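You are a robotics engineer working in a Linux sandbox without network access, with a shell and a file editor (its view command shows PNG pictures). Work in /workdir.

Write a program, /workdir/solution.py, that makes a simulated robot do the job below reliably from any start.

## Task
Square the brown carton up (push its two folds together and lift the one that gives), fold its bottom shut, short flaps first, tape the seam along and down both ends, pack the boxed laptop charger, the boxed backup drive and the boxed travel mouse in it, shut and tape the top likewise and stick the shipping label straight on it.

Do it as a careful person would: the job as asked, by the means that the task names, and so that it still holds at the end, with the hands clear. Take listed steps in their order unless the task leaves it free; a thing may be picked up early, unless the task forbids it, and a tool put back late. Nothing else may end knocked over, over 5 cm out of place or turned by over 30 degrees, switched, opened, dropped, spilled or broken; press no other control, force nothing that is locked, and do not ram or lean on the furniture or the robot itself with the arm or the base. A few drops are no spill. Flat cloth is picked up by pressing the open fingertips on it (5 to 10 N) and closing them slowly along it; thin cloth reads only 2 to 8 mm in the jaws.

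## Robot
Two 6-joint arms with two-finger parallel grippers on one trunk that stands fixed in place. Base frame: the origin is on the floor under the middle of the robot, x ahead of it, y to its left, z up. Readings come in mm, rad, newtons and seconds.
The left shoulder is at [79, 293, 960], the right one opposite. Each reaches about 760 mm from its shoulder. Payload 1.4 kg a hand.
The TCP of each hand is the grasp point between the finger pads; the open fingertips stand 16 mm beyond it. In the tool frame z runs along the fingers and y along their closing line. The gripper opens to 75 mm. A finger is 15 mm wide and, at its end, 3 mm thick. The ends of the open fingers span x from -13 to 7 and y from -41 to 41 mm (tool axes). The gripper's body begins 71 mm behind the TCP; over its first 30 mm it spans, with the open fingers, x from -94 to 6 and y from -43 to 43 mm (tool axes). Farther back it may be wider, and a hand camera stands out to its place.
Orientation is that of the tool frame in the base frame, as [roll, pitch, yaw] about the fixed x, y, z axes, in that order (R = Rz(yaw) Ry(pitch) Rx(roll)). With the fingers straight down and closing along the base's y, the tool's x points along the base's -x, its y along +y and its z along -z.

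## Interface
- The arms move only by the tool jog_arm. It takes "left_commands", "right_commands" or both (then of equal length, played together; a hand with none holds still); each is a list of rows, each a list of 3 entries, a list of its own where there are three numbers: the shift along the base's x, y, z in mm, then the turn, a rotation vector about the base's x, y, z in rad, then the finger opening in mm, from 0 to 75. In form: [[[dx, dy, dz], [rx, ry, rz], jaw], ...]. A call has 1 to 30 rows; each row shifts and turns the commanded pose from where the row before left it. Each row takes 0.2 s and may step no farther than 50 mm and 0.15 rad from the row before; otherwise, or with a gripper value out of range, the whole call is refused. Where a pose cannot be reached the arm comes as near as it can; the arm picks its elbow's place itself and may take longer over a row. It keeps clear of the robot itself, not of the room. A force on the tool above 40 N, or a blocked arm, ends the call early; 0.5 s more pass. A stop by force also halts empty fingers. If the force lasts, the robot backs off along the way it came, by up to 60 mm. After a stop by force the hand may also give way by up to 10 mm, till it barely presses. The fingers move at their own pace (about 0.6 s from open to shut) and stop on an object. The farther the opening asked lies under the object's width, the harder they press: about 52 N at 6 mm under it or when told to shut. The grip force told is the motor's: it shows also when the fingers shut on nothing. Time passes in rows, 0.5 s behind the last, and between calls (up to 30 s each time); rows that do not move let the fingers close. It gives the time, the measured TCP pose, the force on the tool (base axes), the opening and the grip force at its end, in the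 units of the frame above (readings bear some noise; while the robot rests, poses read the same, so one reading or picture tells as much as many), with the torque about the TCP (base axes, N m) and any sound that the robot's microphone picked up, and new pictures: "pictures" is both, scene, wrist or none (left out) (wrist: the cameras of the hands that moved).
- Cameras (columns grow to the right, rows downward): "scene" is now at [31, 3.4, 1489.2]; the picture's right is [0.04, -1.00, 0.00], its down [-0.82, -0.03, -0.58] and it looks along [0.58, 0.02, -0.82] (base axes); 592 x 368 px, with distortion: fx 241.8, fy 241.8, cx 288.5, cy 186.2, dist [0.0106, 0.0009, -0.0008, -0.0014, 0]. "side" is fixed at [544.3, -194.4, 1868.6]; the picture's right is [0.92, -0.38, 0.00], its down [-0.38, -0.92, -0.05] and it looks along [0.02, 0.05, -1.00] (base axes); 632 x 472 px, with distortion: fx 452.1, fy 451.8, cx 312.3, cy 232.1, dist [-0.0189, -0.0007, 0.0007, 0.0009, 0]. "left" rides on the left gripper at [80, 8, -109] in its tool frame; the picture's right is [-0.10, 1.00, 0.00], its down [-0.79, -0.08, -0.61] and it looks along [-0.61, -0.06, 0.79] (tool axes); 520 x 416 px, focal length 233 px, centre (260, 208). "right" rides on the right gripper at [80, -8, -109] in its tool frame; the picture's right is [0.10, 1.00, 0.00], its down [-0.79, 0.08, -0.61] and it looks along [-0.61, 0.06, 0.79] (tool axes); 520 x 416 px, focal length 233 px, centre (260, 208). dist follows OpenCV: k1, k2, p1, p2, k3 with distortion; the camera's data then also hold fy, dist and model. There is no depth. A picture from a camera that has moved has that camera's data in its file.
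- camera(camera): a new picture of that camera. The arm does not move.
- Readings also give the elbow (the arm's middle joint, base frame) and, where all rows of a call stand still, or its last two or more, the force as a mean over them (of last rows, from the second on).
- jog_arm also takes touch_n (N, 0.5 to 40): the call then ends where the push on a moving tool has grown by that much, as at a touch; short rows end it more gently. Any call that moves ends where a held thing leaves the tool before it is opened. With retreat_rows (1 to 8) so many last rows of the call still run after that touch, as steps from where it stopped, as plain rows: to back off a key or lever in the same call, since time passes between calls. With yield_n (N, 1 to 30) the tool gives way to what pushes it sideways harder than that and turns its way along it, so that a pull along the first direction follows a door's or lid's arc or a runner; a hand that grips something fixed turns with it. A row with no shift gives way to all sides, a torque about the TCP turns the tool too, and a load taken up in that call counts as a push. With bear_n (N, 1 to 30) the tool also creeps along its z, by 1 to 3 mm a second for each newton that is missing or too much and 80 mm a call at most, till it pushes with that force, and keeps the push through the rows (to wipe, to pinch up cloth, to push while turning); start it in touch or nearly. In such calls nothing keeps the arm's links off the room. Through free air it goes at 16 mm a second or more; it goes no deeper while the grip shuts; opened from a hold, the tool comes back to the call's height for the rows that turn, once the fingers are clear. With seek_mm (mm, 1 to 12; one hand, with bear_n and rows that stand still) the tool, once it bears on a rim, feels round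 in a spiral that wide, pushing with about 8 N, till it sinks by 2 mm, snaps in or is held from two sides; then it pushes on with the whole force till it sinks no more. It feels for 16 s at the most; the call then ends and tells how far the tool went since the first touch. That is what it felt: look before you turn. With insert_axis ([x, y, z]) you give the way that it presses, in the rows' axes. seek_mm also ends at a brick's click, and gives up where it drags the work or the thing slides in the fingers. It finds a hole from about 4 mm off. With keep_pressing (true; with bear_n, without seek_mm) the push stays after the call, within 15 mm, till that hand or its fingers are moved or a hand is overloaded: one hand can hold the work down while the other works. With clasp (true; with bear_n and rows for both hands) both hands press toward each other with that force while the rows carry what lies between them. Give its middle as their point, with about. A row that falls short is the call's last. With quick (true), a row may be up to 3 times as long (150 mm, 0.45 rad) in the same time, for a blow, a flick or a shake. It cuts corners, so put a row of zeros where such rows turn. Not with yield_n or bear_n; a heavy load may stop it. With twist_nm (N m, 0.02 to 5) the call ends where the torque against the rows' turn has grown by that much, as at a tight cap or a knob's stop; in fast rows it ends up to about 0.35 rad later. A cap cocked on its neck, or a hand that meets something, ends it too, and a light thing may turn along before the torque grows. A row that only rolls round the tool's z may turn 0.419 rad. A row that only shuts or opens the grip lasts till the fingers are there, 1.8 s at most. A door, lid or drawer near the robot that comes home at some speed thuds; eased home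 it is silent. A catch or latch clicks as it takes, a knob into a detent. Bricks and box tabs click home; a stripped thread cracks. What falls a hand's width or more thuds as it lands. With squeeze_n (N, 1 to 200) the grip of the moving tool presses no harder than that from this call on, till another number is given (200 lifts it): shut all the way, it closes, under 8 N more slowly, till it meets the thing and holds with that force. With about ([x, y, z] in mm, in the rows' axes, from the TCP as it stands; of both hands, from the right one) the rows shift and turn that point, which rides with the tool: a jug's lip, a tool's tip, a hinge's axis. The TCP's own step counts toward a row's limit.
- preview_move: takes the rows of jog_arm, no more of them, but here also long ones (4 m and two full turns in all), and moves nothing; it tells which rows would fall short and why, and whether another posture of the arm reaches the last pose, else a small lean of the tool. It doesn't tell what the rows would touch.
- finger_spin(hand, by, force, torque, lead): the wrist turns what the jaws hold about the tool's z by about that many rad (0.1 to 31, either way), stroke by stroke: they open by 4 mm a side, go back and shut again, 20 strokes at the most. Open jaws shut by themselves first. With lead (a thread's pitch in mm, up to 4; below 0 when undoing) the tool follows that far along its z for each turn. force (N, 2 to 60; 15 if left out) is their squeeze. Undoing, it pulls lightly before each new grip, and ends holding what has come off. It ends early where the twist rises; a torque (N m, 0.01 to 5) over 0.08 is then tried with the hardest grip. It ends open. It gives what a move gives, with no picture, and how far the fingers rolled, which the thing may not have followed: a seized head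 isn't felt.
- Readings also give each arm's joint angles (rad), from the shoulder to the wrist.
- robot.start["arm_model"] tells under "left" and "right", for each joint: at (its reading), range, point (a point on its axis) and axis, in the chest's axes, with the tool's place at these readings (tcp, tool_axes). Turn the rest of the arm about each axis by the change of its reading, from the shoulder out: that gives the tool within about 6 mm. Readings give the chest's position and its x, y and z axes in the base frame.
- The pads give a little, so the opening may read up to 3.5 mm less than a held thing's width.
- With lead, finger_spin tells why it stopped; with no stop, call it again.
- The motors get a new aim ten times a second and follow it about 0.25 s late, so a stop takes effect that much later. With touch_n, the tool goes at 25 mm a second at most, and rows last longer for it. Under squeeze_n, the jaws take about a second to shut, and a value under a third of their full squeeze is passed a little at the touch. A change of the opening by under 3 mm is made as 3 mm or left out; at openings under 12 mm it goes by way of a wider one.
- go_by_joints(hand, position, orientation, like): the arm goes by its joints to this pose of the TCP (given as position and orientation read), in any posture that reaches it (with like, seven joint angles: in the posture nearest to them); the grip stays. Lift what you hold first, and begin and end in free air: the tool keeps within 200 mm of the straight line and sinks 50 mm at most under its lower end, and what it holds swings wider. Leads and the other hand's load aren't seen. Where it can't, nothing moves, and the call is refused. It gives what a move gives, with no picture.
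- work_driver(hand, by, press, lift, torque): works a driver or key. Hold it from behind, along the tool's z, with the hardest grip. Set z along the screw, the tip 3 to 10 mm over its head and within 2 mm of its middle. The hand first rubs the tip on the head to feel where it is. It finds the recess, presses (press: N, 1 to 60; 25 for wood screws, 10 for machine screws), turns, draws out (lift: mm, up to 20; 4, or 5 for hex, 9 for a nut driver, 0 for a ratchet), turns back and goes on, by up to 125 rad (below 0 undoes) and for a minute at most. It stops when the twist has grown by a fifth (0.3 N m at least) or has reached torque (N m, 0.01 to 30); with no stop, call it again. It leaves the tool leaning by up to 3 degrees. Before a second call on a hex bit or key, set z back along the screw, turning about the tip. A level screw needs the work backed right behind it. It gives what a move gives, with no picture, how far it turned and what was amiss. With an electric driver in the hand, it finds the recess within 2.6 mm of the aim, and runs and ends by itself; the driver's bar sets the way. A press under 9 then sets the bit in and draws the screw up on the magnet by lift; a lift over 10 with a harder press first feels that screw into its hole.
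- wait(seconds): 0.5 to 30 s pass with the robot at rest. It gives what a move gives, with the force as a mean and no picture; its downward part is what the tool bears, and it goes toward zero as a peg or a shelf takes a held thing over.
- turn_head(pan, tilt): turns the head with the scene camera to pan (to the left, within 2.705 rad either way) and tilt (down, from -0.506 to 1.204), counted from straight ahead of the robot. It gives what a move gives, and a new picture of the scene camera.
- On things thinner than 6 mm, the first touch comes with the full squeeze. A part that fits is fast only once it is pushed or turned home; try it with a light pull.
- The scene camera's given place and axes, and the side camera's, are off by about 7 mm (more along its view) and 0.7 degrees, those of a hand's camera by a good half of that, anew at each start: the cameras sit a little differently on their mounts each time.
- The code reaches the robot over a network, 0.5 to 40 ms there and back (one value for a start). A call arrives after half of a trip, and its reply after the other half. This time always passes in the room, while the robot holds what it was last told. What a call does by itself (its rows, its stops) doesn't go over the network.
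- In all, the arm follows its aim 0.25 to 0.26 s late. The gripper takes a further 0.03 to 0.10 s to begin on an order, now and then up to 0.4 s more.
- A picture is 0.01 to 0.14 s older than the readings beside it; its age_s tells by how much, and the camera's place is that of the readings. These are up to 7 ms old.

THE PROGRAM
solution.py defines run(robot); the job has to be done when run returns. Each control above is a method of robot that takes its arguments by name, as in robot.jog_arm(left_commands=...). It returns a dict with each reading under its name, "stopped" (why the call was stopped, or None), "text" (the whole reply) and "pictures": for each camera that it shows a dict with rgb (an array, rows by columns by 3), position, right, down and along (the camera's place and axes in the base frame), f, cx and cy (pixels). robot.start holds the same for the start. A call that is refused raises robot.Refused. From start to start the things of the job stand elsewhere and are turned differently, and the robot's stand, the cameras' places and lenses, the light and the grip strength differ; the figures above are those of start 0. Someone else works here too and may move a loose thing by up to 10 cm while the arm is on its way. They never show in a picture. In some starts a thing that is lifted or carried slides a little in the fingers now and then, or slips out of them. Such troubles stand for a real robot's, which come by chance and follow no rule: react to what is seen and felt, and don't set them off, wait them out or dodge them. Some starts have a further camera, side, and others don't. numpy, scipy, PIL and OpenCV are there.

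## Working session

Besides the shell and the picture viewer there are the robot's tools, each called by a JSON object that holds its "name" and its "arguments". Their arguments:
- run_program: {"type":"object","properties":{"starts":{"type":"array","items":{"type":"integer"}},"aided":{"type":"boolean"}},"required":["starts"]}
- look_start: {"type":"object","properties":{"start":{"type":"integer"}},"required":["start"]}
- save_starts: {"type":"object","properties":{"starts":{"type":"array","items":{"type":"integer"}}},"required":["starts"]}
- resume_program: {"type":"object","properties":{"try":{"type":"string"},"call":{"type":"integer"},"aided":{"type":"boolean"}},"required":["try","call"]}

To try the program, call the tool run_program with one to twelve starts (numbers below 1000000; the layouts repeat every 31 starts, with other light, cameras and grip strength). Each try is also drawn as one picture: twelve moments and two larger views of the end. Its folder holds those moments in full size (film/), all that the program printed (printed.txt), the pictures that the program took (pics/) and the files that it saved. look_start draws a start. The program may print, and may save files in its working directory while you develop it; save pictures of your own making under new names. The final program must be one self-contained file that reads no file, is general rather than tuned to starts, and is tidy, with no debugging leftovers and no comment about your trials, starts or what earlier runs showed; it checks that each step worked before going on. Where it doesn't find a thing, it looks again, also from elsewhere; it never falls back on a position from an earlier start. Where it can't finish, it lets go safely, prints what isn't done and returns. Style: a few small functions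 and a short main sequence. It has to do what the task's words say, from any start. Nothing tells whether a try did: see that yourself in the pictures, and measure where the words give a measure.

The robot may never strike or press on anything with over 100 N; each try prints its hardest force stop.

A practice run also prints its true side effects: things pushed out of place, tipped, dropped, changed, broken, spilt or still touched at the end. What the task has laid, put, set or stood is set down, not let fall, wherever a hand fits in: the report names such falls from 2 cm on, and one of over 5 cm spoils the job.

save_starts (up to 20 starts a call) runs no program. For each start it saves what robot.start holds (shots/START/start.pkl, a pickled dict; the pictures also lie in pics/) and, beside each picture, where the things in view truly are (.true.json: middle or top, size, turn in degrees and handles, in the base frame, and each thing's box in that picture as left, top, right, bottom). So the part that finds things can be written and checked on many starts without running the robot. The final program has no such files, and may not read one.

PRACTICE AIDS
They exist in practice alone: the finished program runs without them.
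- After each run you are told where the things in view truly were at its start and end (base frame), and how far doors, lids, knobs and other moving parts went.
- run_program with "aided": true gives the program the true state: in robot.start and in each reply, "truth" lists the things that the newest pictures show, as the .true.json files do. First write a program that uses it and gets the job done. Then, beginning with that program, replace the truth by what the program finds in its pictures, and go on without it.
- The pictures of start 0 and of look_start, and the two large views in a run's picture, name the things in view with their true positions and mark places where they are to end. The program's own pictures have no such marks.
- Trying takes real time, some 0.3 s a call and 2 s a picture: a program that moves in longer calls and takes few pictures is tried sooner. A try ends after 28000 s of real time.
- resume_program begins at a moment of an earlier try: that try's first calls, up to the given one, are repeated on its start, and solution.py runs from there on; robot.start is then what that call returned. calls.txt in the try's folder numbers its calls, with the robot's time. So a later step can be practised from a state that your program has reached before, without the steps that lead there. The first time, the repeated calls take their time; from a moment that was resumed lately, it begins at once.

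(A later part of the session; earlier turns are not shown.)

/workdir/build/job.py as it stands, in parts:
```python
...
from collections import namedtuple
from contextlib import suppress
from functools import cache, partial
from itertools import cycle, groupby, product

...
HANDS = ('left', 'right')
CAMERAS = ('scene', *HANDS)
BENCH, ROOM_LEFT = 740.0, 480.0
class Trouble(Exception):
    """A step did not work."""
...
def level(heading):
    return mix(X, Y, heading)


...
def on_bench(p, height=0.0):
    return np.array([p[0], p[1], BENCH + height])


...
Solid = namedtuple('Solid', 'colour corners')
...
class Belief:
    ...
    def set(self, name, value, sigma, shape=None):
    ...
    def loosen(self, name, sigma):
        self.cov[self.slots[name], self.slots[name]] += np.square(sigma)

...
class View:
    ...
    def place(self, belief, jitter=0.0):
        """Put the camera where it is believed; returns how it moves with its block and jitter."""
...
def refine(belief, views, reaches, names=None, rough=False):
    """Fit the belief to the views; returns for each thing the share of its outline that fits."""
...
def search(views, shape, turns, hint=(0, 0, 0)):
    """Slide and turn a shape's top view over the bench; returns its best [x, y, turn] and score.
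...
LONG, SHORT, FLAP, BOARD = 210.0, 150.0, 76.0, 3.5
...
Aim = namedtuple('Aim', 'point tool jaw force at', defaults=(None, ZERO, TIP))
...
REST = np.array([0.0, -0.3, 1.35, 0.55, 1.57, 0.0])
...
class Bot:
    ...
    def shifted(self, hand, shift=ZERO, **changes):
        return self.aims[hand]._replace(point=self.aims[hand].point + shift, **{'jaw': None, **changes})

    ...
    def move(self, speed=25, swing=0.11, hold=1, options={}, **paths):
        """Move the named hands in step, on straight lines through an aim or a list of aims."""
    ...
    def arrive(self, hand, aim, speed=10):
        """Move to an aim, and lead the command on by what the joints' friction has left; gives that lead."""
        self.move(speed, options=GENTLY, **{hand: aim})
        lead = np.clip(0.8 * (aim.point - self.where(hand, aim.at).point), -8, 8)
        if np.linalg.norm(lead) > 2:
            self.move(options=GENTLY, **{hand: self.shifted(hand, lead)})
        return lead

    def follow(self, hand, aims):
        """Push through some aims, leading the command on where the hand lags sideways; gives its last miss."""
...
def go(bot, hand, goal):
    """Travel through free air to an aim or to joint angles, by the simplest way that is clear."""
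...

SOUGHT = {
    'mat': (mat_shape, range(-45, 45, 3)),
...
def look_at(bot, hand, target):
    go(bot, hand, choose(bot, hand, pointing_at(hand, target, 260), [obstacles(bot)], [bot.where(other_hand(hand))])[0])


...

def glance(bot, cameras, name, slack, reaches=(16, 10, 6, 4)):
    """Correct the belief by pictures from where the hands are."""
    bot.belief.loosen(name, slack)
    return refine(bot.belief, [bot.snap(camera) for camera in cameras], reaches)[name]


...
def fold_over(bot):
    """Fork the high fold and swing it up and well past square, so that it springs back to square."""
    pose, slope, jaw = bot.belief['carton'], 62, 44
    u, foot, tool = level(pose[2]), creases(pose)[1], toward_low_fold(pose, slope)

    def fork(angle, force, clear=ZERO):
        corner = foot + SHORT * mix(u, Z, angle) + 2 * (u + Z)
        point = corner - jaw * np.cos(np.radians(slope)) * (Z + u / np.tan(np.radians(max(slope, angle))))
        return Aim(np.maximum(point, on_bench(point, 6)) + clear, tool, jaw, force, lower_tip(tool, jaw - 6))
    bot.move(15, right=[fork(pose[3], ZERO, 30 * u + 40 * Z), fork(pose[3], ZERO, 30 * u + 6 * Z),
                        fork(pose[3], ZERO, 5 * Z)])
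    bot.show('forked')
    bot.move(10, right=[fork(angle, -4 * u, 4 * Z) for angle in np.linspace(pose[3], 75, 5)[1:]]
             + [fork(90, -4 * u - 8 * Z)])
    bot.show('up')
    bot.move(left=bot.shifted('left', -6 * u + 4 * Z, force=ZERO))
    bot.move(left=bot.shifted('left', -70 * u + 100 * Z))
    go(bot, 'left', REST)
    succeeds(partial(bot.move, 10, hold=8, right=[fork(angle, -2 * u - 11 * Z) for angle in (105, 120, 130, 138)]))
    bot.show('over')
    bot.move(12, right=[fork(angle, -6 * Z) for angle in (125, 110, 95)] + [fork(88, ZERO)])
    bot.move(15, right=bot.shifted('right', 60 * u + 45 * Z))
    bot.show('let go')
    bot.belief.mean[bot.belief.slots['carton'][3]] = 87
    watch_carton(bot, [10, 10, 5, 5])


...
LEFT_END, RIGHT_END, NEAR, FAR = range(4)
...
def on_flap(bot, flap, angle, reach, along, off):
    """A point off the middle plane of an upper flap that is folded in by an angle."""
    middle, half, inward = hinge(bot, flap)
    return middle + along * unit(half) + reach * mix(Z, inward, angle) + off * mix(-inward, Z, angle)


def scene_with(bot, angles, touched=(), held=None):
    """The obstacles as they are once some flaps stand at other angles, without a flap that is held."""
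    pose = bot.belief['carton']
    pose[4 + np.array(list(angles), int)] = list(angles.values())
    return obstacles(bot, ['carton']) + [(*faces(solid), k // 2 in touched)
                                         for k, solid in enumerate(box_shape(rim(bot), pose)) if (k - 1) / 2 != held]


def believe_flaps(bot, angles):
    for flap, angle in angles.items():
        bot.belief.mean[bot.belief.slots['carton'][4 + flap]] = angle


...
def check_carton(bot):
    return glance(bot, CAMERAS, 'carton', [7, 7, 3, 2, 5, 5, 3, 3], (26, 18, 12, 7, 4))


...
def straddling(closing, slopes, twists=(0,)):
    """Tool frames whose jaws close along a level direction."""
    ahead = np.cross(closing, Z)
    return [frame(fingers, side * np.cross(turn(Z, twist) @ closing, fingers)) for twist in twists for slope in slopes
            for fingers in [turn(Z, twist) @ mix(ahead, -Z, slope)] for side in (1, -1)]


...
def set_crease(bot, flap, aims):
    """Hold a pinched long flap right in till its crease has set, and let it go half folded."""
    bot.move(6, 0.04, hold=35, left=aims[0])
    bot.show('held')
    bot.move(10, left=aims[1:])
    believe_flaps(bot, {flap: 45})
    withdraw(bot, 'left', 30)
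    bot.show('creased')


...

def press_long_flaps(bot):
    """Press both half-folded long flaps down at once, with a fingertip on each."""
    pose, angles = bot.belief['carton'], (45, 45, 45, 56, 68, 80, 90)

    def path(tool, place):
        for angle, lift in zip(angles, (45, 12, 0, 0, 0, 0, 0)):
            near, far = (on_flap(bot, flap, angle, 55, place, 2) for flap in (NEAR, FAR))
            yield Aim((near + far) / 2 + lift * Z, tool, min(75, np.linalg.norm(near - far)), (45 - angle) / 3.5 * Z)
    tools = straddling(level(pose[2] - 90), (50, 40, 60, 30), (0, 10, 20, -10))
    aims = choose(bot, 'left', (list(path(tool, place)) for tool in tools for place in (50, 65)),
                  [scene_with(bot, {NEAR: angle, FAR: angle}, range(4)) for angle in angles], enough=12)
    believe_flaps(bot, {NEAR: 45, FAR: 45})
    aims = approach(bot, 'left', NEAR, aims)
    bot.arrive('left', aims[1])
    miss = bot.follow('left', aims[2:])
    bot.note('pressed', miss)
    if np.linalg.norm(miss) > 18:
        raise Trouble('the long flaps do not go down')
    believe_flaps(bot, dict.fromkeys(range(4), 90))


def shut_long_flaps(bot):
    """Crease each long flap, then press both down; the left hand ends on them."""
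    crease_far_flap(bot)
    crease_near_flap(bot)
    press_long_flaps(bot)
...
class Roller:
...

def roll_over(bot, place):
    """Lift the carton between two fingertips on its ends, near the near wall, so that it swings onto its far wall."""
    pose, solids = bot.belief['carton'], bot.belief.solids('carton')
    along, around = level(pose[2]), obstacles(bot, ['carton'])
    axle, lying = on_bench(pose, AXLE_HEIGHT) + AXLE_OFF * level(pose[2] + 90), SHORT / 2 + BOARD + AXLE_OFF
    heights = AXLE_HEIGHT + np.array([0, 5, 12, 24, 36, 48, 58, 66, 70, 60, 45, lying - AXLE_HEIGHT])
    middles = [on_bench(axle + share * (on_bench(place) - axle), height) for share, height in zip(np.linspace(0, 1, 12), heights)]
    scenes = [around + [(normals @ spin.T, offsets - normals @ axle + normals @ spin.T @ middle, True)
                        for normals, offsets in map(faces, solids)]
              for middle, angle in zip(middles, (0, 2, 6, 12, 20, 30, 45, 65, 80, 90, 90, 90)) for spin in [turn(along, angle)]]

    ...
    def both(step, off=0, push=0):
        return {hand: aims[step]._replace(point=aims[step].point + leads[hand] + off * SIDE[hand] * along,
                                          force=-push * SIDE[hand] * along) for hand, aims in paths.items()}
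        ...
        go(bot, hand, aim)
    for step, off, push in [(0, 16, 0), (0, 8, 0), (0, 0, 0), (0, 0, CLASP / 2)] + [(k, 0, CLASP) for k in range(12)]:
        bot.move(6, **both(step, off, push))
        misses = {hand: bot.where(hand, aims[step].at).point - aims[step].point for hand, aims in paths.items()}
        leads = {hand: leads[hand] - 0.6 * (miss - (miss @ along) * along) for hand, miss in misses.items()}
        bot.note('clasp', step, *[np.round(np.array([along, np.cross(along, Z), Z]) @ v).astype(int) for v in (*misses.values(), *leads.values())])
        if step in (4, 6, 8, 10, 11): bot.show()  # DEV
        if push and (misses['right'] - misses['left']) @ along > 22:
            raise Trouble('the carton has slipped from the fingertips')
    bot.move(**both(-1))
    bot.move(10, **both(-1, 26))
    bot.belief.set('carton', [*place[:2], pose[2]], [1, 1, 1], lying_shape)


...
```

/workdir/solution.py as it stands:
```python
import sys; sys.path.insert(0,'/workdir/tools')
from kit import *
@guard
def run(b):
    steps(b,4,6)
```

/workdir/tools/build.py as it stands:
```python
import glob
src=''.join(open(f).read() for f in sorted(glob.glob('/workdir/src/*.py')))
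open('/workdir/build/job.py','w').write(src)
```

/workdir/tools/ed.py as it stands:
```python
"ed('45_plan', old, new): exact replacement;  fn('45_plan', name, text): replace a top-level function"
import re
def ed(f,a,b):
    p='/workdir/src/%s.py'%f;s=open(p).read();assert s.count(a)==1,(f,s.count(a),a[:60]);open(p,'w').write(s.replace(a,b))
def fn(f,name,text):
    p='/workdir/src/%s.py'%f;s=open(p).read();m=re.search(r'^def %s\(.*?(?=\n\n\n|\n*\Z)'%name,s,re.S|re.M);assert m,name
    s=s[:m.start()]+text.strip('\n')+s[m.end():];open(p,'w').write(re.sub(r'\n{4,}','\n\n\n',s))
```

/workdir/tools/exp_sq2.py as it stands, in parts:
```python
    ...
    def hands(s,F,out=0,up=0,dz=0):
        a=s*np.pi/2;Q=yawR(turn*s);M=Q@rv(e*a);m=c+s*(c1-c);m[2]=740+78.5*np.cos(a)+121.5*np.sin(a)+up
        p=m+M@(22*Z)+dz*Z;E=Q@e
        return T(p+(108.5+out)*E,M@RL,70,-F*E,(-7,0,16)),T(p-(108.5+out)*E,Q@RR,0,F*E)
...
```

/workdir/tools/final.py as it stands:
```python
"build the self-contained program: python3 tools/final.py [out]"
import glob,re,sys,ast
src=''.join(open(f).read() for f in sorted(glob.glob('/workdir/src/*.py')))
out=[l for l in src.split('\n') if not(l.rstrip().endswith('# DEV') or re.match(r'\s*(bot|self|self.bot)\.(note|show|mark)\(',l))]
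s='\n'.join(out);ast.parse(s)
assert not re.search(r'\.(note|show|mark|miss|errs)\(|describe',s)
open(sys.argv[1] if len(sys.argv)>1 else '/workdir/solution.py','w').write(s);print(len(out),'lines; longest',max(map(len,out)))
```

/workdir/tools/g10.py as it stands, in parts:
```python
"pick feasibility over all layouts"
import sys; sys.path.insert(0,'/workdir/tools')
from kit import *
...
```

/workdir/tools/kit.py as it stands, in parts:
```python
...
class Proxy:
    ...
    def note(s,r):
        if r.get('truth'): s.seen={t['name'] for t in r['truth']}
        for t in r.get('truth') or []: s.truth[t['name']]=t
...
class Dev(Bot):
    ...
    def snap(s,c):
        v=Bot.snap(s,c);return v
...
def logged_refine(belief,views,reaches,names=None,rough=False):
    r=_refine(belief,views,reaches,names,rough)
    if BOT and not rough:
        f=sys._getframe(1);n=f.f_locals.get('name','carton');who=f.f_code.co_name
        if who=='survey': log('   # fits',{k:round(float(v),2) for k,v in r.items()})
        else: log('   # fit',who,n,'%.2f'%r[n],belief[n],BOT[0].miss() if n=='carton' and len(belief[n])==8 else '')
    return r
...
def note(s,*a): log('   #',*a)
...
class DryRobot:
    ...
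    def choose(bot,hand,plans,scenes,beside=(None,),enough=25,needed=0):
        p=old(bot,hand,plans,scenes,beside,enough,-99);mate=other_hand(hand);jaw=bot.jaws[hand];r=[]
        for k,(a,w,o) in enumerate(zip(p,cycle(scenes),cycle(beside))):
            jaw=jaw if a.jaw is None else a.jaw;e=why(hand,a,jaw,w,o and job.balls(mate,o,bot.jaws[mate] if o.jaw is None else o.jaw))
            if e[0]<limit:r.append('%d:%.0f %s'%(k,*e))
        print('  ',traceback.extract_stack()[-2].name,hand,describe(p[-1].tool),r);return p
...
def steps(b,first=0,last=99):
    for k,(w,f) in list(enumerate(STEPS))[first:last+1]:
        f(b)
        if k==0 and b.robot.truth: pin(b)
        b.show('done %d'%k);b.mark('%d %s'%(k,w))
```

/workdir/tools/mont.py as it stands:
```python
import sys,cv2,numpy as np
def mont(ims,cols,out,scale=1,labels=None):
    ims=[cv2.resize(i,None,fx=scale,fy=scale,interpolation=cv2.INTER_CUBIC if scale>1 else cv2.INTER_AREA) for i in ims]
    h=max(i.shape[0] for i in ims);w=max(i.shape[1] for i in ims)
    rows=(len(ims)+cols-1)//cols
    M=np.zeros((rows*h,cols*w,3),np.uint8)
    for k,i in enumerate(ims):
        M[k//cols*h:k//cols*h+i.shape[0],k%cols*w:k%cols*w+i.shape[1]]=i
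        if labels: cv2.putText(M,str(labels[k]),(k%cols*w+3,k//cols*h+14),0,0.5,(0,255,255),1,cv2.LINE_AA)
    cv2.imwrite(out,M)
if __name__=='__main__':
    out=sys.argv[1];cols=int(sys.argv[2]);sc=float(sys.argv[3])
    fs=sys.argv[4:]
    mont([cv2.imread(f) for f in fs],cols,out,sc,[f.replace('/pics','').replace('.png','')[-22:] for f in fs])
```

```bash
cd /workdir && cat > /tmp/e2.py <<'EOF'
import sys; sys.path.insert(0,'/workdir/tools')
from ed import *
ed('10_base',"from contextlib import suppress\n","from contextlib import suppress\nfrom copy import deepcopy\n")
fn('50_survey','watch','''def refit(bot, views, name, slack, reaches, names=None, least=0.13):
    """Fit a thing that may have moved by about slack; if it then shows badly, search the bench for it."""
    bot.belief.loosen(name, slack)
    pose, before = bot.belief[name], deepcopy(bot.belief)
    if names:
        refine(bot.belief, views, ROUGHLY, [name], rough=True)
    if refine(bot.belief, views, reaches, names)[name] > least:
        return

    def hull(place):
        solids = before.shapes[name](np.r_[place, pose[3:]])
        corners = np.vstack([solid.corners for solid in solids])
        return [Solid(solids[0].colour, np.vstack([corners, corners * [1, 1, 0] + BENCH * Z]))]
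    for view in views:
        view.place(before)
    bot.belief = deepcopy(before)
    bot.belief.mean[before.slots[name][:3]] = search(views, hull, pose[2] + np.arange(-60, 61, 4))[0]
    bot.belief.loosen(name, np.pad([15, 15, 8], (0, len(pose) - 3)))
    bot.note('RELOCATE', pose, bot.belief[name])
    refine(bot.belief, views, ROUGHLY, [name], rough=True)
    if refine(bot.belief, views, reaches, names)[name] < 0.3:
        bot.belief = before


def watch_carton(bot, slack):
    """Look at the carton from the head and from both hands."""
    bot.belief.loosen('carton', slack)
    for hand in HANDS:
        go(bot, hand, REST)
    views = [bot.snap('scene')]
    for hand in HANDS:
        look_at(bot, hand, on_bench(bot.belief['carton'], 90))
    bot.move(hold=1, **{hand: bot.shifted(hand) for hand in HANDS})
    refit(bot, views + [bot.snap(hand) for hand in HANDS], 'carton', (10, 6, 4, 4), ['mat', 'carton'], 0.28)
''')
ed('50_survey','''def refit(bot, views, name, slack, reaches, names=None, least=0.13):
    """Fit a thing that may have moved by about slack; if it then shows badly, search the bench for it."""
    bot.belief.loosen(name, slack)
''','''def refit(bot, views, name, reaches, names=None, least=0.13):
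    """Fit a thing to some views, roughly first if only some things count; if it then shows badly, search for it."""
''')
fn('50_survey','glance','''def glance(bot, cameras, name, slack, reaches=(16, 10, 6, 4)):
    """Correct the belief about a thing that may have moved by about slack, by pictures from where the hands are."""
    bot.belief.loosen(name, slack)
    refit(bot, [bot.snap(camera) for camera in cameras], name, reaches)
''')
ed('50_survey',"SOUGHT = {","ROUGHLY = (40, 28, 20, 14)\nSOUGHT = {")
fn('62_square','watch_carton','')
ed('64_flaps',"    return glance(bot, CAMERAS, 'carton', [7","    glance(bot, CAMERAS, 'carton', [7")
fn('64_flaps','press_long_flaps','''def press_long_flaps(bot):
    """Press both half-folded long flaps down at once, with a fingertip on each."""
    angles = (45, 56, 68, 80, 90)

    def path(tool):
        edges = [on_flap(bot, flap, bot.belief['carton'][4 + flap], FLAP, 50, 0) for flap in (NEAR, FAR)]
        aims = [Aim(np.mean(edges, 0) + up * Z, tool, 75) for up in (50, 14, -8)]
        for angle in angles:
            near, far = (on_flap(bot, flap, angle, 55, 50, 2) for flap in (NEAR, FAR))
            aims.append(Aim((near + far) / 2, tool, min(75, np.linalg.norm(near - far)), (45 - angle) / 3.5 * Z))
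        return aims
    tools = straddling(level(bot.belief['carton'][2] - 90), (50, 40, 60, 30), (0, 10, 20, -10))
    scenes = [scene_with(bot, {NEAR: angle, FAR: angle}, range(4)) for angle in (40, 40, 40, *angles)]
    hover = choose(bot, 'left', map(path, tools), scenes, enough=12)[0]
    go(bot, 'left', hover)
    check_carton(bot)
    aims = path(hover.tool)
    lead = bot.arrive('left', aims[1])
    bot.move(10, hold=0, left=aims[2]._replace(point=aims[2].point + lead))
    miss = bot.follow('left', aims[3:])
    bot.note('pressed', miss)
    if np.linalg.norm(miss) > 18:
        raise Trouble('the long flaps do not go down')
    believe_flaps(bot, dict.fromkeys(range(4), 90))
''')
ed('64_flaps',"believe_flaps(bot, {flap: 45})","believe_flaps(bot, {flap: 38})")
# roll_over recovery
ed('68_turn','''def roll_over(bot, place):
    """Lift the carton between two fingertips on its ends, near the near wall, so that it swings onto its far wall."""''',
'''def roll_over(bot, place):
    """Lift the carton between two fingertips on its ends, so that it swings onto its far wall; tells whether it has."""''')
ed('68_turn','''            raise Trouble('the carton has slipped from the fingertips')
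    bot.move(**both(-1))
    bot.move(10, **both(-1, 26))
    bot.belief.set('carton', [*place[:2], pose[2]], [1, 1, 1], lying_shape)
''','''            bot.note('RETRY slipped at', step)
            break
    bot.move(**both(step))
    bot.move(10, **both(step, 26))
    if step > 5:
        bot.belief.set('carton', [*middles[step][:2], pose[2]], [1, 1, 1], lying_shape)
    watch_carton(bot, np.pad([12, 12, 6], (0, len(bot.belief['carton']) - 3)))
    return step > 5
''')
ed('68_turn','''    roll_over(bot, place)
    watch_carton(bot, [12, 12, 6])
''','''    if not any(roll_over(bot, place) for _ in range(3)):
        raise Trouble('the carton slips from the fingertips')
''')
EOF
python3 /tmp/e2.py && grep -n "watch(" src/*.py; sed -i "s/n=f.f_locals.get('name','carton');who=f.f_code.co_name/n=f.f_locals.get('name','carton');who=f.f_code.co_name;who=f.f_back.f_code.co_name if who=='refit' else who/" tools/kit.py && tools/sol <<'EOF'
watch_carton(b,[8, 8, 4, 1, 1, 1, 1, 1])
steps(b,6,6)
EOF
```

```text
(no output)
```

{"name": "resume_program", "arguments": {"try": "113_start14", "call": 348, "aided": true}}

```text
start 14: the program crashed; ended at 597 s after 0 calls; force stops 0; side effects: none; picture: runs/117_start14/film.png
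truly, at the start (base frame, mm): brown carton middle [484.0, -190.0, 742.0], turned -74.0 degrees; boxed laptop charger middle [393.0, 28.0, 757.0], turned 89.0 degrees; brown carton inside top [446.0, -200.0, 818.0], turned -74.0 degrees; boxed backup drive middle [477.0, 105.0, 752.0], turned -92.0 degrees; boxed travel mouse middle [433.0, 233.0, 758.0], turned -145.0 degrees; shipping label middle [626.0, 91.0, 815.0], turned -52.0 degrees; brown carton left bottom flap middle [399.0, -182.0, 748.0], turned to 0.0 degrees (shut 90.0, open 0.0); brown carton front bottom flap middle [404.0, -212.0, 742.0], turned to 0.0 degrees (shut 90.0, open 0.0); brown carton left wall middle [476.0, -161.0, 748.0], turned to 2.0 degrees (shut 90.0, open 0.0); brown carton back bottom flap middle [444.0, -357.0, 751.0], turned to 0.0 degrees (shut 90.0, open 0.0); brown carton left top flap middle [553.0, -139.0, 748.0], turned to 0.0 degrees (shut 90.0, open 0.0); brown carton front top flap middle [565.0, -167.0, 742.0], turned to 0.0 degrees (shut 90.0, open 0.0); brown carton back wall middle [525.0, -334.0, 751.0], turned to 178.0 degrees (shut 90.0, open 0.0); brown carton back top flap middle [606.0, -311.0, 751.0], turned to 0.0 degrees (shut 90.0, open 0.0); label feeder middle [647.0, 107.0, 777.0], turned -52.0 degrees
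truly, at the end (base frame, mm): brown carton middle [491.0, -210.0, 861.0], turned -18.0 degrees; boxed laptop charger middle [393.0, 33.0, 757.0], turned 90.0 degrees; brown carton inside top [515.0, -137.0, 901.0], turned -18.0 degrees; boxed backup drive middle [477.0, 105.0, 752.0], turned -92.0 degrees; boxed travel mouse middle [433.0, 233.0, 758.0], turned -145.0 degrees; shipping label middle [626.0, 91.0, 815.0], turned -52.0 degrees; brown carton left bottom flap middle [452.0, -118.0, 903.0], turned to 90.0 degrees (shut 90.0, open 0.0); brown carton left wall middle [416.0, -105.0, 861.0], turned to 87.5 degrees (shut 90.0, open 0.0); brown carton back bottom flap middle [533.0, -102.0, 907.0], turned to 90.3 degrees (shut 90.0, open 0.0); brown carton front bottom flap middle [503.0, -173.0, 907.0], turned to 90.2 degrees (shut 90.0, open 0.0); brown carton back wall middle [544.0, -65.0, 861.0], turned to 92.5 degrees (shut 90.0, open 0.0); brown carton right bottom flap middle [584.0, -157.0, 903.0], turned to 90.0 degrees (shut 90.0, open 0.0); brown carton left top flap middle [416.0, -105.0, 782.0], turned to -0.0 degrees (shut 90.0, open 0.0); brown carton front top flap middle [491.0, -209.0, 778.0], turned to 0.6 degrees (shut 90.0, open 0.0); brown carton back top flap middle [544.0, -66.0, 778.0], turned to 1.1 degrees (shut 90.0, open 0.0); brown carton right wall middle [620.0, -170.0, 861.0], turned to 87.5 degrees (shut 90.0, open 0.0)
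truly, parts that move: brown carton left bottom flap turns from 90 (shut) to 0 (open) degrees: 0 at the start, 0 to 90 on the way, 90 at the end; brown carton front bottom flap turns from 90 (shut) to 0 (open) degrees: 0 at the start, 0 to 90.3 on the way, 90.2 at the end; brown carton left wall turns from 90 (shut) to 0 (open) degrees: 2 at the start, 2 to 87.5 on the way, 87.5 at the end; brown carton back bottom flap turns from 90 (shut) to 0 (open) degrees: 0 at the start, 0 to 90.3 on the way, 90.3 at the end; brown carton left top flap turns from 90 (shut) to 0 (open) degrees: 0 at the start, 0 to 0 on the way, -0 at the end; brown carton front top flap turns from 90 (shut) to 0 (open) degrees: 0 at the start, 0 to 0.9 on the way, 0.6 at the end; brown carton back wall turns from 90 (shut) to 0 (open) degrees: 178 at the start, 92.5 to 178 on the way, 92.5 at the end; brown carton back top flap turns from 90 (shut) to 0 (open) degrees: 0 at the start, 0 to 5.4 on the way, 1.1 at the end
Traceback (most recent call last):
  File "/workdir/tools/kit.py", line 95, in run
    b=begin(robot);BOT[:]=[b]
  File "/workdir/tools/kit.py", line 54, in begin
    d,n,T,pos=pickle.load(open(f,'rb'));found.append((dt+max(np.abs(np.array(x)-st[h+'_position']).max() for h,x in zip(HANDS,pos)),len(found),f,d,n,T))
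              ~~~~~~~~~~~^^^^^^^^^^^^^^
EOFError: Ran out of input
```

```bash
cd /workdir && df -h . | tail -1; du -sh runs; find runs -name 'mark_*.pkl' -size 0 | head; ls -la runs/113_start14/mark_596* runs/116_start12/mark*
```

```text
/dev/vda        252G  3.7G   78G   5% /
2.1G	runs
runs/115_start14/mark_596.3.pkl
-rw-r--r-- 1 agent agent 39695 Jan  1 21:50 runs/113_start14/mark_596.6.pkl
-rw-r--r-- 1 agent agent 39419 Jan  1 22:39 runs/116_start12/mark_447.2.pkl
-rw-r--r-- 1 agent agent 39463 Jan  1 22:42 runs/116_start12/mark_593.7.pkl
-rw-r--r-- 1 agent agent 34599 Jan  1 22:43 runs/116_start12/mark_655.5.pkl
-rw-r--r-- 1 agent agent 39463 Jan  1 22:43 runs/116_start12/mark_696.1.pkl
```

```bash
cd /workdir && find runs -name 'mark_*.pkl' -size 0 -delete; cat solution.py; grep -c "def refit" build/job.py
```

```text
import sys; sys.path.insert(0,'/workdir/tools')
from kit import *
@guard
def run(b):
    watch_carton(b,[8, 8, 4, 1, 1, 1, 1, 1])
    steps(b,6,6)
1
```

{"name": "resume_program", "arguments": {"try": "113_start14", "call": 348, "aided": true}}

```text
start 14: the program ran to its end; ended at 612 s after 9 calls; force stops 0; side effects: none; picture: runs/118_start14/film.png
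truly, at the start (base frame, mm): brown carton middle [484.0, -190.0, 742.0], turned -74.0 degrees; boxed laptop charger middle [393.0, 28.0, 757.0], turned 89.0 degrees; brown carton inside top [446.0, -200.0, 818.0], turned -74.0 degrees; boxed backup drive middle [477.0, 105.0, 752.0], turned -92.0 degrees; boxed travel mouse middle [433.0, 233.0, 758.0], turned -145.0 degrees; shipping label middle [626.0, 91.0, 815.0], turned -52.0 degrees; brown carton left bottom flap middle [399.0, -182.0, 748.0], turned to 0.0 degrees (shut 90.0, open 0.0); brown carton front bottom flap middle [404.0, -212.0, 742.0], turned to 0.0 degrees (shut 90.0, open 0.0); brown carton left wall middle [476.0, -161.0, 748.0], turned to 2.0 degrees (shut 90.0, open 0.0); brown carton back bottom flap middle [444.0, -357.0, 751.0], turned to 0.0 degrees (shut 90.0, open 0.0); brown carton left top flap middle [553.0, -139.0, 748.0], turned to 0.0 degrees (shut 90.0, open 0.0); brown carton front top flap middle [565.0, -167.0, 742.0], turned to 0.0 degrees (shut 90.0, open 0.0); brown carton back wall middle [525.0, -334.0, 751.0], turned to 178.0 degrees (shut 90.0, open 0.0); brown carton back top flap middle [606.0, -311.0, 751.0], turned to 0.0 degrees (shut 90.0, open 0.0); label feeder middle [647.0, 107.0, 777.0], turned -52.0 degrees
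truly, at the end (base frame, mm): brown carton middle [491.0, -210.0, 861.0], turned -18.0 degrees; boxed laptop charger middle [393.0, 33.0, 757.0], turned 90.0 degrees; brown carton inside top [515.0, -137.0, 901.0], turned -18.0 degrees; boxed backup drive middle [477.0, 105.0, 752.0], turned -92.0 degrees; boxed travel mouse middle [433.0, 233.0, 758.0], turned -145.0 degrees; shipping label middle [626.0, 91.0, 815.0], turned -52.0 degrees; brown carton left bottom flap middle [452.0, -118.0, 903.0], turned to 90.0 degrees (shut 90.0, open 0.0); brown carton front bottom flap middle [503.0, -173.0, 907.0], turned to 90.2 degrees (shut 90.0, open 0.0); brown carton back bottom flap middle [533.0, -102.0, 907.0], turned to 90.3 degrees (shut 90.0, open 0.0); brown carton left wall middle [416.0, -105.0, 861.0], turned to 87.5 degrees (shut 90.0, open 0.0); brown carton back wall middle [544.0, -65.0, 861.0], turned to 92.5 degrees (shut 90.0, open 0.0); brown carton right bottom flap middle [584.0, -157.0, 903.0], turned to 90.0 degrees (shut 90.0, open 0.0); brown carton left top flap middle [416.0, -105.0, 782.0], turned to -0.0 degrees (shut 90.0, open 0.0); brown carton front top flap middle [491.0, -209.0, 778.0], turned to 0.6 degrees (shut 90.0, open 0.0); brown carton right wall middle [620.0, -170.0, 861.0], turned to 87.5 degrees (shut 90.0, open 0.0); brown carton back top flap middle [544.0, -66.0, 778.0], turned to 1.1 degrees (shut 90.0, open 0.0)
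truly, parts that move: brown carton left bottom flap turns from 90 (shut) to 0 (open) degrees: 0 at the start, 0 to 90 on the way, 90 at the end; brown carton front bottom flap turns from 90 (shut) to 0 (open) degrees: 0 at the start, 0 to 90.2 on the way, 90.2 at the end; brown carton left wall turns from 90 (shut) to 0 (open) degrees: 2 at the start, 2 to 87.5 on the way, 87.5 at the end; brown carton back bottom flap turns from 90 (shut) to 0 (open) degrees: 0 at the start, 0 to 90.3 on the way, 90.3 at the end; brown carton left top flap turns from 90 (shut) to 0 (open) degrees: 0 at the start, 0 to 0 on the way, -0 at the end; brown carton front top flap turns from 90 (shut) to 0 (open) degrees: 0 at the start, 0 to 0.6 on the way, 0.6 at the end; brown carton back wall turns from 90 (shut) to 0 (open) degrees: 178 at the start, 92.5 to 178 on the way, 92.5 at the end; brown carton back top flap turns from 90 (shut) to 0 (open) degrees: 0 at the start, 0 to 1.1 on the way, 1.1 at the end
```

```bash
cd /workdir && grep -E "RELOC|fit|FAILED|ease" runs/118_start14/log.txt | sed -E 's/ +/ /g' | cut -c1-220
```

```text
 # ease left 25 (-56, 55, 0)
 # ease right 25 (43, 55, 0)
 # fit watch_carton carton 0.66 [ 517.9 -140.6 162.7 -2.8 80. 81.6 89.1 90.9] ERR along -0.8 across -3.0 yaw 0.4
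 # ease left 12 (-40, 20, -90)
 # ease right -95 (100, 20, -90)
FAILED Trouble('the right hand finds no room') [('steps', 139), ('turn_over', 1851), ('<genexpr>', 1851), ('roll_over', 1816), ('choose', 852)]
```

```bash
cd /workdir && tools/sol <<'EOF'
watch_carton(b,[8, 8, 4, 1, 1, 1, 1, 1])
for d in ([70,-60,-35],[-40,80,20],[0,-90,0]):
    b.belief.mean[b.belief.slots['carton'][:3]]+=d
    log('perturbed',d)
    watch_carton(b,[8, 8, 4, 1, 1, 1, 1, 1])
    b.belief.mean[b.belief.slots['carton'][:3]]+=d
    check_carton(b)
    log(b.belief['carton'])
EOF
```

```text
(no output)
```

{"name": "resume_program", "arguments": {"try": "113_start14", "call": 348, "aided": true}}

```text
start 14: the program ran to its end; ended at 660 s after 41 calls; force stops 0; side effects: none; picture: runs/119_start14/film.png
truly, at the start (base frame, mm): brown carton middle [484.0, -190.0, 742.0], turned -74.0 degrees; boxed laptop charger middle [393.0, 28.0, 757.0], turned 89.0 degrees; brown carton inside top [446.0, -200.0, 818.0], turned -74.0 degrees; boxed backup drive middle [477.0, 105.0, 752.0], turned -92.0 degrees; boxed travel mouse middle [433.0, 233.0, 758.0], turned -145.0 degrees; shipping label middle [626.0, 91.0, 815.0], turned -52.0 degrees; brown carton left bottom flap middle [399.0, -182.0, 748.0], turned to 0.0 degrees (shut 90.0, open 0.0); brown carton front bottom flap middle [404.0, -212.0, 742.0], turned to 0.0 degrees (shut 90.0, open 0.0); brown carton left wall middle [476.0, -161.0, 748.0], turned to 2.0 degrees (shut 90.0, open 0.0); brown carton back bottom flap middle [444.0, -357.0, 751.0], turned to 0.0 degrees (shut 90.0, open 0.0); brown carton left top flap middle [553.0, -139.0, 748.0], turned to 0.0 degrees (shut 90.0, open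 0.0); brown carton front top flap middle [565.0, -167.0, 742.0], turned to 0.0 degrees (shut 90.0, open 0.0); brown carton back wall middle [525.0, -334.0, 751.0], turned to 178.0 degrees (shut 90.0, open 0.0); brown carton back top flap middle [606.0, -311.0, 751.0], turned to 0.0 degrees (shut 90.0, open 0.0); label feeder middle [647.0, 107.0, 777.0], turned -52.0 degrees
truly, at the end (base frame, mm): brown carton middle [491.0, -210.0, 861.0], turned -18.0 degrees; boxed laptop charger middle [393.0, 33.0, 757.0], turned 90.0 degrees; brown carton inside top [515.0, -137.0, 901.0], turned -18.0 degrees; boxed backup drive middle [477.0, 105.0, 752.0], turned -92.0 degrees; boxed travel mouse middle [433.0, 233.0, 758.0], turned -145.0 degrees; shipping label middle [626.0, 91.0, 815.0], turned -52.0 degrees; brown carton left bottom flap middle [452.0, -118.0, 903.0], turned to 90.0 degrees (shut 90.0, open 0.0); brown carton back bottom flap middle [533.0, -102.0, 907.0], turned to 90.3 degrees (shut 90.0, open 0.0); brown carton front bottom flap middle [503.0, -173.0, 907.0], turned to 90.2 degrees (shut 90.0, open 0.0); brown carton left wall middle [416.0, -105.0, 861.0], turned to 87.5 degrees (shut 90.0, open 0.0); brown carton back wall middle [544.0, -65.0, 861.0], turned to 92.5 degrees (shut 90.0, open 0.0); brown carton right bottom flap middle [584.0, -157.0, 903.0], turned to 90.0 degrees (shut 90.0, open 0.0); brown carton right wall middle [620.0, -170.0, 861.0], turned to 87.5 degrees (shut 90.0, open 0.0); brown carton left top flap middle [416.0, -105.0, 782.0], turned to -0.0 degrees (shut 90.0, open 0.0); brown carton back top flap middle [544.0, -66.0, 778.0], turned to 1.1 degrees (shut 90.0, open 0.0); brown carton front top flap middle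 [491.0, -209.0, 778.0], turned to 0.6 degrees (shut 90.0, open 0.0)
truly, parts that move: brown carton left bottom flap turns from 90 (shut) to 0 (open) degrees: 0 at the start, 0 to 90 on the way, 90 at the end; brown carton front bottom flap turns from 90 (shut) to 0 (open) degrees: 0 at the start, 0 to 90.2 on the way, 90.2 at the end; brown carton left wall turns from 90 (shut) to 0 (open) degrees: 2 at the start, 2 to 87.5 on the way, 87.5 at the end; brown carton back bottom flap turns from 90 (shut) to 0 (open) degrees: 0 at the start, 0 to 90.3 on the way, 90.3 at the end; brown carton left top flap turns from 90 (shut) to 0 (open) degrees: 0 at the start, 0 to 0 on the way, -0 at the end; brown carton front top flap turns from 90 (shut) to 0 (open) degrees: 0 at the start, 0 to 0.6 on the way, 0.6 at the end; brown carton back wall turns from 90 (shut) to 0 (open) degrees: 178 at the start, 92.5 to 178 on the way, 92.5 at the end; brown carton back top flap turns from 90 (shut) to 0 (open) degrees: 0 at the start, 0 to 1.1 on the way, 1.1 at the end
```

```bash
cd /workdir && grep -E "RELOC|fit|FAILED|pert" runs/119_start14/log.txt | sed -E 's/ +/ /g' | cut -c1-200
```

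```text
 # fit watch_carton carton 0.49 [ 523.6 -143.6 159.8 -9.1 78.9 83.4 87.8 90.2] ERR along -7.3 across -3.8 yaw -2.5
perturbed [70, -60, -35]
 # fit watch_carton carton 0.10 [ 597. -182.2 134.9 -7.2 77.7 84. 87.9 89.4] ERR along -87.4 across 24.5 yaw -27.4
 # RELOCATE [ 593.6 -203.6 124.8 -9.1 78.9 83.4 87.8 90.2] [ 520. -140. 164.8 -9.1 78.9 83.4 87.8 90.2]
 # fit watch_carton carton 0.64 [ 518.2 -140.7 162.7 -2.8 81.8 82. 88.9 90.8] ERR along -1.2 across -3.0 yaw 0.3
 # fit glance carton 0.09 [ 592.6 -190.1 128.9 -2.1 81.6 78.2 89. 88.3] ERR along -87.8 across 25.0 yaw -33.5
 # RELOCATE [ 588.2 -200.7 127.7 -2.8 81.8 82. 88.9 90.8] [ 525. -140. 163.7 -2.8 81.8 82. 88.9 90.8]
 # fit glance carton 0.58 [ 517.6 -140.8 162.4 -2.6 84.5 82.3 89.3 90.3] ERR along -0.6 across -3.3 yaw 0.1
perturbed [-40, 80, 20]
 # fit watch_carton carton 0.66 [ 517.1 -140.7 162.5 -2.6 83.3 82.6 88.9 90.8] ERR along -0.1 across -3.3 yaw 0.2
 # fit glance carton 0.12 [490. -86.8 190.9 -6.5 74.5 86.5 88.7 90.6] ERR along 17.9 across 55.1 yaw 28.6
 # RELOCATE [477.1 -60.7 182.5 -2.6 83.3 82.6 88.9 90.8] [ 515. -140. 162.5 -2.6 83.3 82.6 88.9 90.8]
 # fit glance carton 0.60 [ 516.9 -140.8 162.5 -2.8 82.9 83. 88.4 91.1] ERR along 0.0 across -3.4 yaw 0.2
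perturbed [0, -90, 0]
 # fit watch_carton carton 0.66 [ 517.4 -140.5 162.9 -2.9 83.6 82.8 89. 91.2] ERR along -0.3 across -3.0 yaw 0.6
 # fit glance carton 0.30 [ 489.7 -237. 162.3 5.8 87. 79.4 89. 88.9] ERR along -3.2 across -103.4 yaw 0.0
```

```bash
cd /workdir && python3 tools/build.py && python3 tools/final.py && wc -l solution.py && python3 -m py_compile solution.py && grep -n "note\|show(\|mark(\|DEV\|describe" solution.py | head
```

```text
2056 lines; longest 133
2055 solution.py
```

{"name": "run_program", "arguments": {"starts": [100,101]}}

```text
start 100: the program ran to its end; ended at 386 s after 196 calls; force stops 0; side effects: none; picture: runs/120_start100/film.png
truly, at the start (base frame, mm): brown carton middle [408.0, -149.0, 742.0], turned -79.0 degrees; boxed laptop charger middle [348.0, 95.0, 757.0], turned -79.0 degrees; brown carton inside top [369.0, -156.0, 818.0], turned -79.0 degrees; boxed backup drive middle [454.0, 88.0, 752.0], turned -91.0 degrees; boxed travel mouse middle [418.0, 230.0, 758.0], turned -144.0 degrees; shipping label middle [581.0, 83.0, 815.0], turned -72.0 degrees; brown carton left bottom flap middle [324.0, -135.0, 748.0], turned to 0.0 degrees (shut 90.0, open 0.0); brown carton left wall middle [402.0, -119.0, 748.0], turned to 2.0 degrees (shut 90.0, open 0.0); brown carton front bottom flap middle [326.0, -165.0, 742.0], turned to 0.0 degrees (shut 90.0, open 0.0); brown carton back bottom flap middle [355.0, -312.0, 751.0], turned to 0.0 degrees (shut 90.0, open 0.0); brown carton back wall middle [437.0, -295.0, 751.0], turned to 178.0 degrees (shut 90.0, open 0.0); brown carton left top flap middle [480.0, -103.0, 748.0], turned to 0.0 degrees (shut 90.0, open 0.0); brown carton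 front top flap middle [490.0, -132.0, 742.0], turned to 0.0 degrees (shut 90.0, open 0.0); brown carton back top flap middle [520.0, -279.0, 751.0], turned to 0.0 degrees (shut 90.0, open 0.0); label feeder middle [606.0, 91.0, 777.0], turned -72.0 degrees; red tape gun middle [472.0, -542.0, 769.0], turned -5.0 degrees
truly, at the end (base frame, mm): brown carton middle [377.0, -244.0, 861.0], turned -62.0 degrees; boxed laptop charger middle [348.0, 95.0, 757.0], turned -79.0 degrees; brown carton inside top [445.0, -208.0, 901.0], turned -62.0 degrees; boxed backup drive middle [454.0, 88.0, 752.0], turned -91.0 degrees; boxed travel mouse middle [418.0, 230.0, 758.0], turned -144.0 degrees; shipping label middle [581.0, 83.0, 815.0], turned -72.0 degrees; brown carton front bottom flap middle [377.0, -244.0, 945.0], turned to -0.4 degrees (shut 90.0, open 0.0); brown carton left bottom flap middle [403.0, -135.0, 941.0], turned to -1.5 degrees (shut 90.0, open 0.0); brown carton back bottom flap middle [531.0, -216.0, 945.0], turned to -4.4 degrees (shut 90.0, open 0.0); brown carton left wall middle [403.0, -136.0, 861.0], turned to 71.3 degrees (shut 90.0, open 0.0); brown carton right bottom flap middle [503.0, -325.0, 941.0], turned to 0.8 degrees (shut 90.0, open 0.0); brown carton back wall middle [529.0, -217.0, 861.0], turned to 108.7 degrees (shut 90.0, open 0.0); brown carton right wall middle [503.0, -325.0, 861.0], turned to 71.3 degrees (shut 90.0, open 0.0); brown carton front top flap middle [375.0, -245.0, 778.0], turned to -4.7 degrees (shut 90.0, open 0.0); brown carton left top flap middle [403.0, -136.0, 781.0], turned to 0.2 degrees (shut 90.0, open 0.0); brown carton back top flap middle [528.0, -217.0, 778.0], turned to 0.3 degrees (shut 90.0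, open 0.0)
truly, parts that move: brown carton left bottom flap turns from 90 (shut) to 0 (open) degrees: 0 at the start, -3.9 to 9.8 on the way, -1.5 at the end; brown carton left wall turns from 90 (shut) to 0 (open) degrees: 2 at the start, 2 to 135 on the way, 71.3 at the end; brown carton front bottom flap turns from 90 (shut) to 0 (open) degrees: 0 at the start, -10 to 0.9 on the way, -0.4 at the end; brown carton back bottom flap turns from 90 (shut) to 0 (open) degrees: 0 at the start, -24.3 to 2.5 on the way, -4.4 at the end; brown carton back wall turns from 90 (shut) to 0 (open) degrees: 178 at the start, 45 to 178 on the way, 108.7 at the end; brown carton left top flap turns from 90 (shut) to 0 (open) degrees: 0 at the start, 0 to 2.9 on the way, 0.2 at the end; brown carton front top flap turns from 90 (shut) to 0 (open) degrees: 0 at the start, -18.2 to 1.1 on the way, -4.7 at the end; brown carton back top flap turns from 90 (shut) to 0 (open) degrees: 0 at the start, -1.6 to 0.4 on the way, 0.3 at the end
Stopped: the flap is not in the fingers. Not done: fold the long bottom flaps, tape the bottom, turn the carton over, pack it, fold the short top flaps, fold the long top flaps, tape the top, stick the label on, put the tape gun back

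start 101: the program ran to its end; ended at 1365 s after 773 calls; force stops 0; side effects: none; picture: runs/120_start101/film.png
truly, at the start (base frame, mm): boxed laptop charger middle [416.0, 116.0, 757.0], turned -70.0 degrees; brown carton inside top [428.0, -145.0, 818.0], turned -101.0 degrees; boxed backup drive middle [539.0, 38.0, 752.0], turned 152.0 degrees; boxed travel mouse middle [456.0, 250.0, 758.0], turned -77.0 degrees; shipping label middle [672.0, 68.0, 815.0], turned -84.0 degrees; brown carton front bottom flap middle [385.0, -136.0, 742.0], turned to 0.0 degrees (shut 90.0, open 0.0); brown carton left bottom flap middle [395.0, -107.0, 748.0], turned to 0.0 degrees (shut 90.0, open 0.0); brown carton back bottom flap middle [355.0, -283.0, 751.0], turned to 0.0 degrees (shut 90.0, open 0.0); brown carton left wall middle [473.0, -123.0, 748.0], turned to 2.0 degrees (shut 90.0, open 0.0); brown carton back wall middle [437.0, -300.0, 751.0], turned to 178.0 degrees (shut 90.0, open 0.0); brown carton left top flap middle [551.0, -139.0, 748.0], turned to 0.0 degrees (shut 90.0, open 0.0); brown carton front top flap middle [549.0, -169.0, 742.0], turned to 0.0 degrees (shut 90.0, open 0.0); brown carton back top flap middle [520.0, -316.0, 751.0], turned to 0.0 degrees (shut 90.0, open 0.0); label feeder middle [698.0, 71.0, 777.0], turned -84.0 degrees
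truly, at the end (base frame, mm): brown carton middle [529.0, -124.0, 787.0], turned -49.0 degrees; boxed laptop charger middle [444.0, -199.0, 764.0], turned -49.0 degrees; brown carton inside top [470.0, -174.0, 748.0], turned -49.0 degrees; boxed backup drive middle [499.0, -157.0, 759.0], turned -49.0 degrees; boxed travel mouse middle [499.0, -151.0, 789.0], turned -49.0 degrees; shipping label middle [456.0, -184.0, 835.0], turned -138.0 degrees
truly, parts that move: brown carton front bottom flap turns from 90 (shut) to 0 (open) degrees: 0 at the start, -7.1 to 90.3 on the way, 90 at the end; brown carton left bottom flap turns from 90 (shut) to 0 (open) degrees: 0 at the start, 0 to 90 on the way, 89.7 at the end; brown carton back bottom flap turns from 90 (shut) to 0 (open) degrees: 0 at the start, -23.4 to 90.3 on the way, 90 at the end; brown carton left wall turns from 90 (shut) to 0 (open) degrees: 2 at the start, 2 to 135 on the way, 89.9 at the end; brown carton back wall turns from 90 (shut) to 0 (open) degrees: 178 at the start, 45 to 178 on the way, 90.1 at the end; brown carton left top flap turns from 90 (shut) to 0 (open) degrees: 0 at the start, 0 to 91.1 on the way, 89.9 at the end; brown carton front top flap turns from 90 (shut) to 0 (open) degrees: 0 at the start, -25.4 to 90.3 on the way, 90.2 at the end; brown carton back top flap turns from 90 (shut) to 0 (open) degrees: 0 at the start, -8.2 to 90.3 on the way, 90.2 at the end
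```

View /workdir/runs/120_start101/film.png

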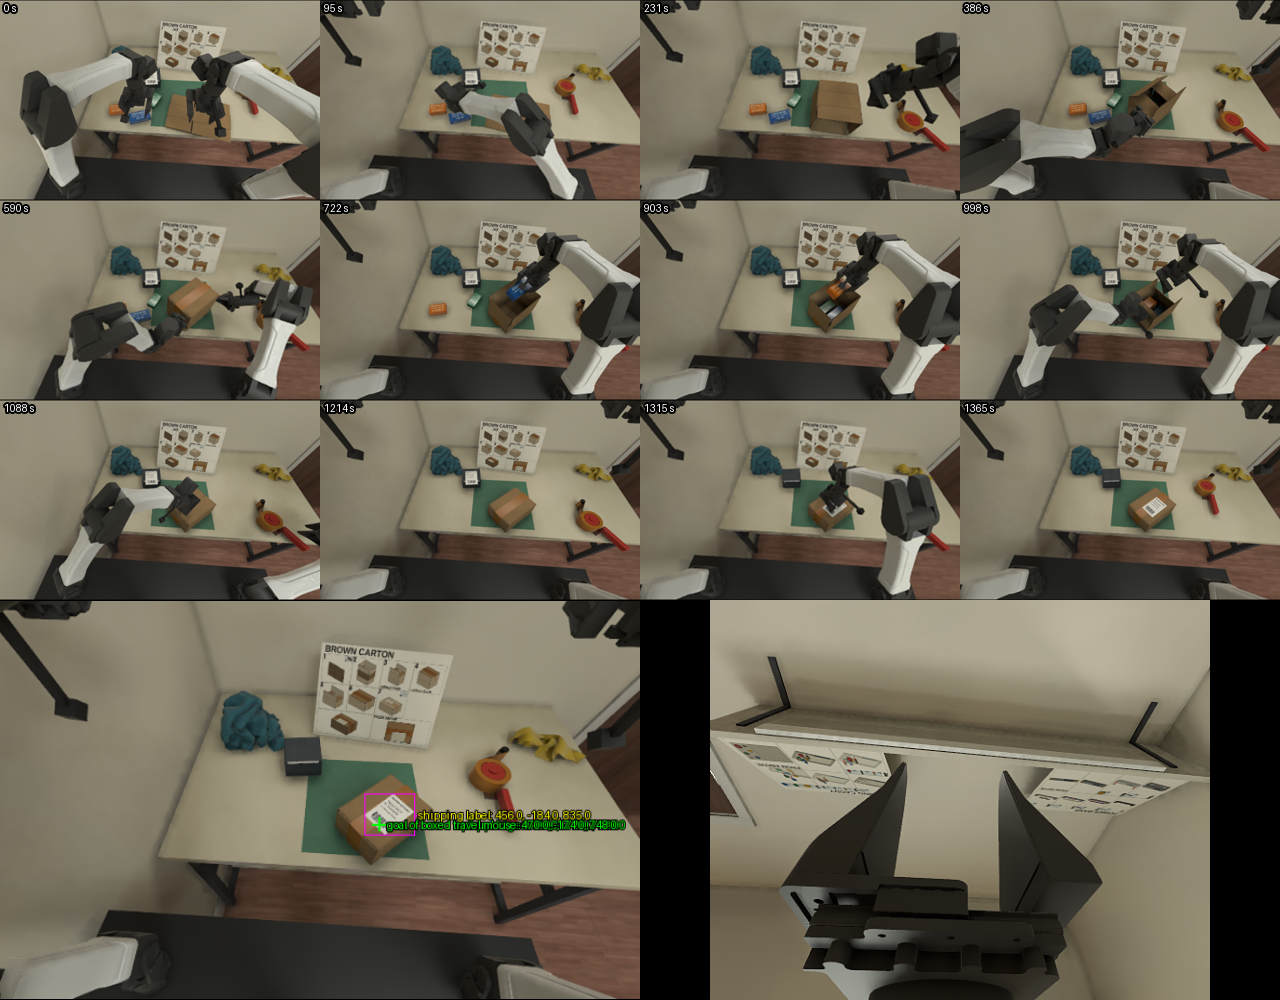

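```bash
cd /workdir && ls runs/120_start100 runs/120_start100/film; tail -75 runs/120_start100/calls.txt | cut -c1-110
```

```text
runs/120_start100:
calls.txt
film
film.png
pics
printed.txt
solution.py

runs/120_start100/film:
00_0s.png
01_31s.png
02_62s.png
03_86s.png
04_118s.png
05_144s.png
06_167s.png
07_204s.png
08_252s.png
09_283s.png
10_334s.png
11_386s.png
122 268.1 s jog_arm
123 269.6 s jog_arm
124 272.3 s jog_arm
125 273.8 s jog_arm
126 275.8 s jog_arm
127 276.9 s jog_arm
128 283.1 s jog_arm
129 283.1 s camera
130 286.9 s jog_arm
131 289.8 s jog_arm
132 290.7 s jog_arm
133 290.7 s camera
134 290.8 s camera
135 294.1 s jog_arm
136 296.5 s jog_arm
137 296.5 s camera
138 296.5 s camera
139 296.6 s camera
140 299.2 s jog_arm
141 300.7 s jog_arm
142 301.6 s jog_arm
143 303.1 s jog_arm
144 305.1 s jog_arm
145 305.1 s camera
146 305.1 s camera
147 305.2 s camera
148 309.8 s jog_arm
149 313.1 s jog_arm
150 313.9 s go_by_joints
151 317.8 s jog_arm
152 319.7 s jog_arm
153 321.1 s jog_arm
154 322.6 s jog_arm
155 326.9 s jog_arm
156 331.8 s jog_arm
157 334.3 s jog_arm
158 334.3 s camera
159 334.3 s camera
160 334.4 s camera
161 337.3 s jog_arm
162 338.8 s jog_arm
163 339.8 s jog_arm
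164 340.9 s jog_arm
165 345.7 s jog_arm
166 345.7 s camera
167 345.7 s camera
168 345.8 s camera
169 348.2 s jog_arm
170 349.5 s jog_arm
171 350.9 s jog_arm
172 352.2 s jog_arm
173 353.3 s jog_arm
174 354.8 s jog_arm
175 356.4 s jog_arm
176 360.0 s jog_arm
177 360.0 s camera
178 360.1 s camera
179 360.1 s camera
180 363.6 s jog_arm
181 364.7 s jog_arm
182 365.8 s jog_arm
183 366.9 s jog_arm
184 368.1 s jog_arm
185 369.2 s jog_arm
186 370.9 s jog_arm
187 375.6 s jog_arm
188 375.7 s camera
189 375.7 s camera
190 375.8 s camera
191 378.8 s jog_arm
192 380.3 s jog_arm
193 381.6 s jog_arm
194 383.4 s jog_arm
195 384.7 s jog_arm
196 386.4 s jog_arm
```

```bash
cd /workdir && ls runs/120_start100/pics/*.png | tail -32 | xargs -n1 basename | tr '\n' ' '; python3 tools/mont.py /tmp/m.png 4 0.6 $(ls runs/120_start100/pics/*scene.png | tail -8) $(ls runs/120_start100/pics/*left.png | tail -4)
```

```text
079_scene.png 082_scene.png 083_right.png 087_right.png 090_scene.png 093_scene.png 094_left.png 119_right.png 132_scene.png 136_left.png 137_right.png 154_scene.png 158_left.png 159_right.png 162_scene.png 163_left.png 164_right.png 170_scene.png 171_left.png 172_right.png 184_scene.png 185_left.png 186_right.png 192_scene.png 193_left.png 194_right.png 203_scene.png 204_left.png 205_right.png 214_scene.png 215_left.png 216_right.png 
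```

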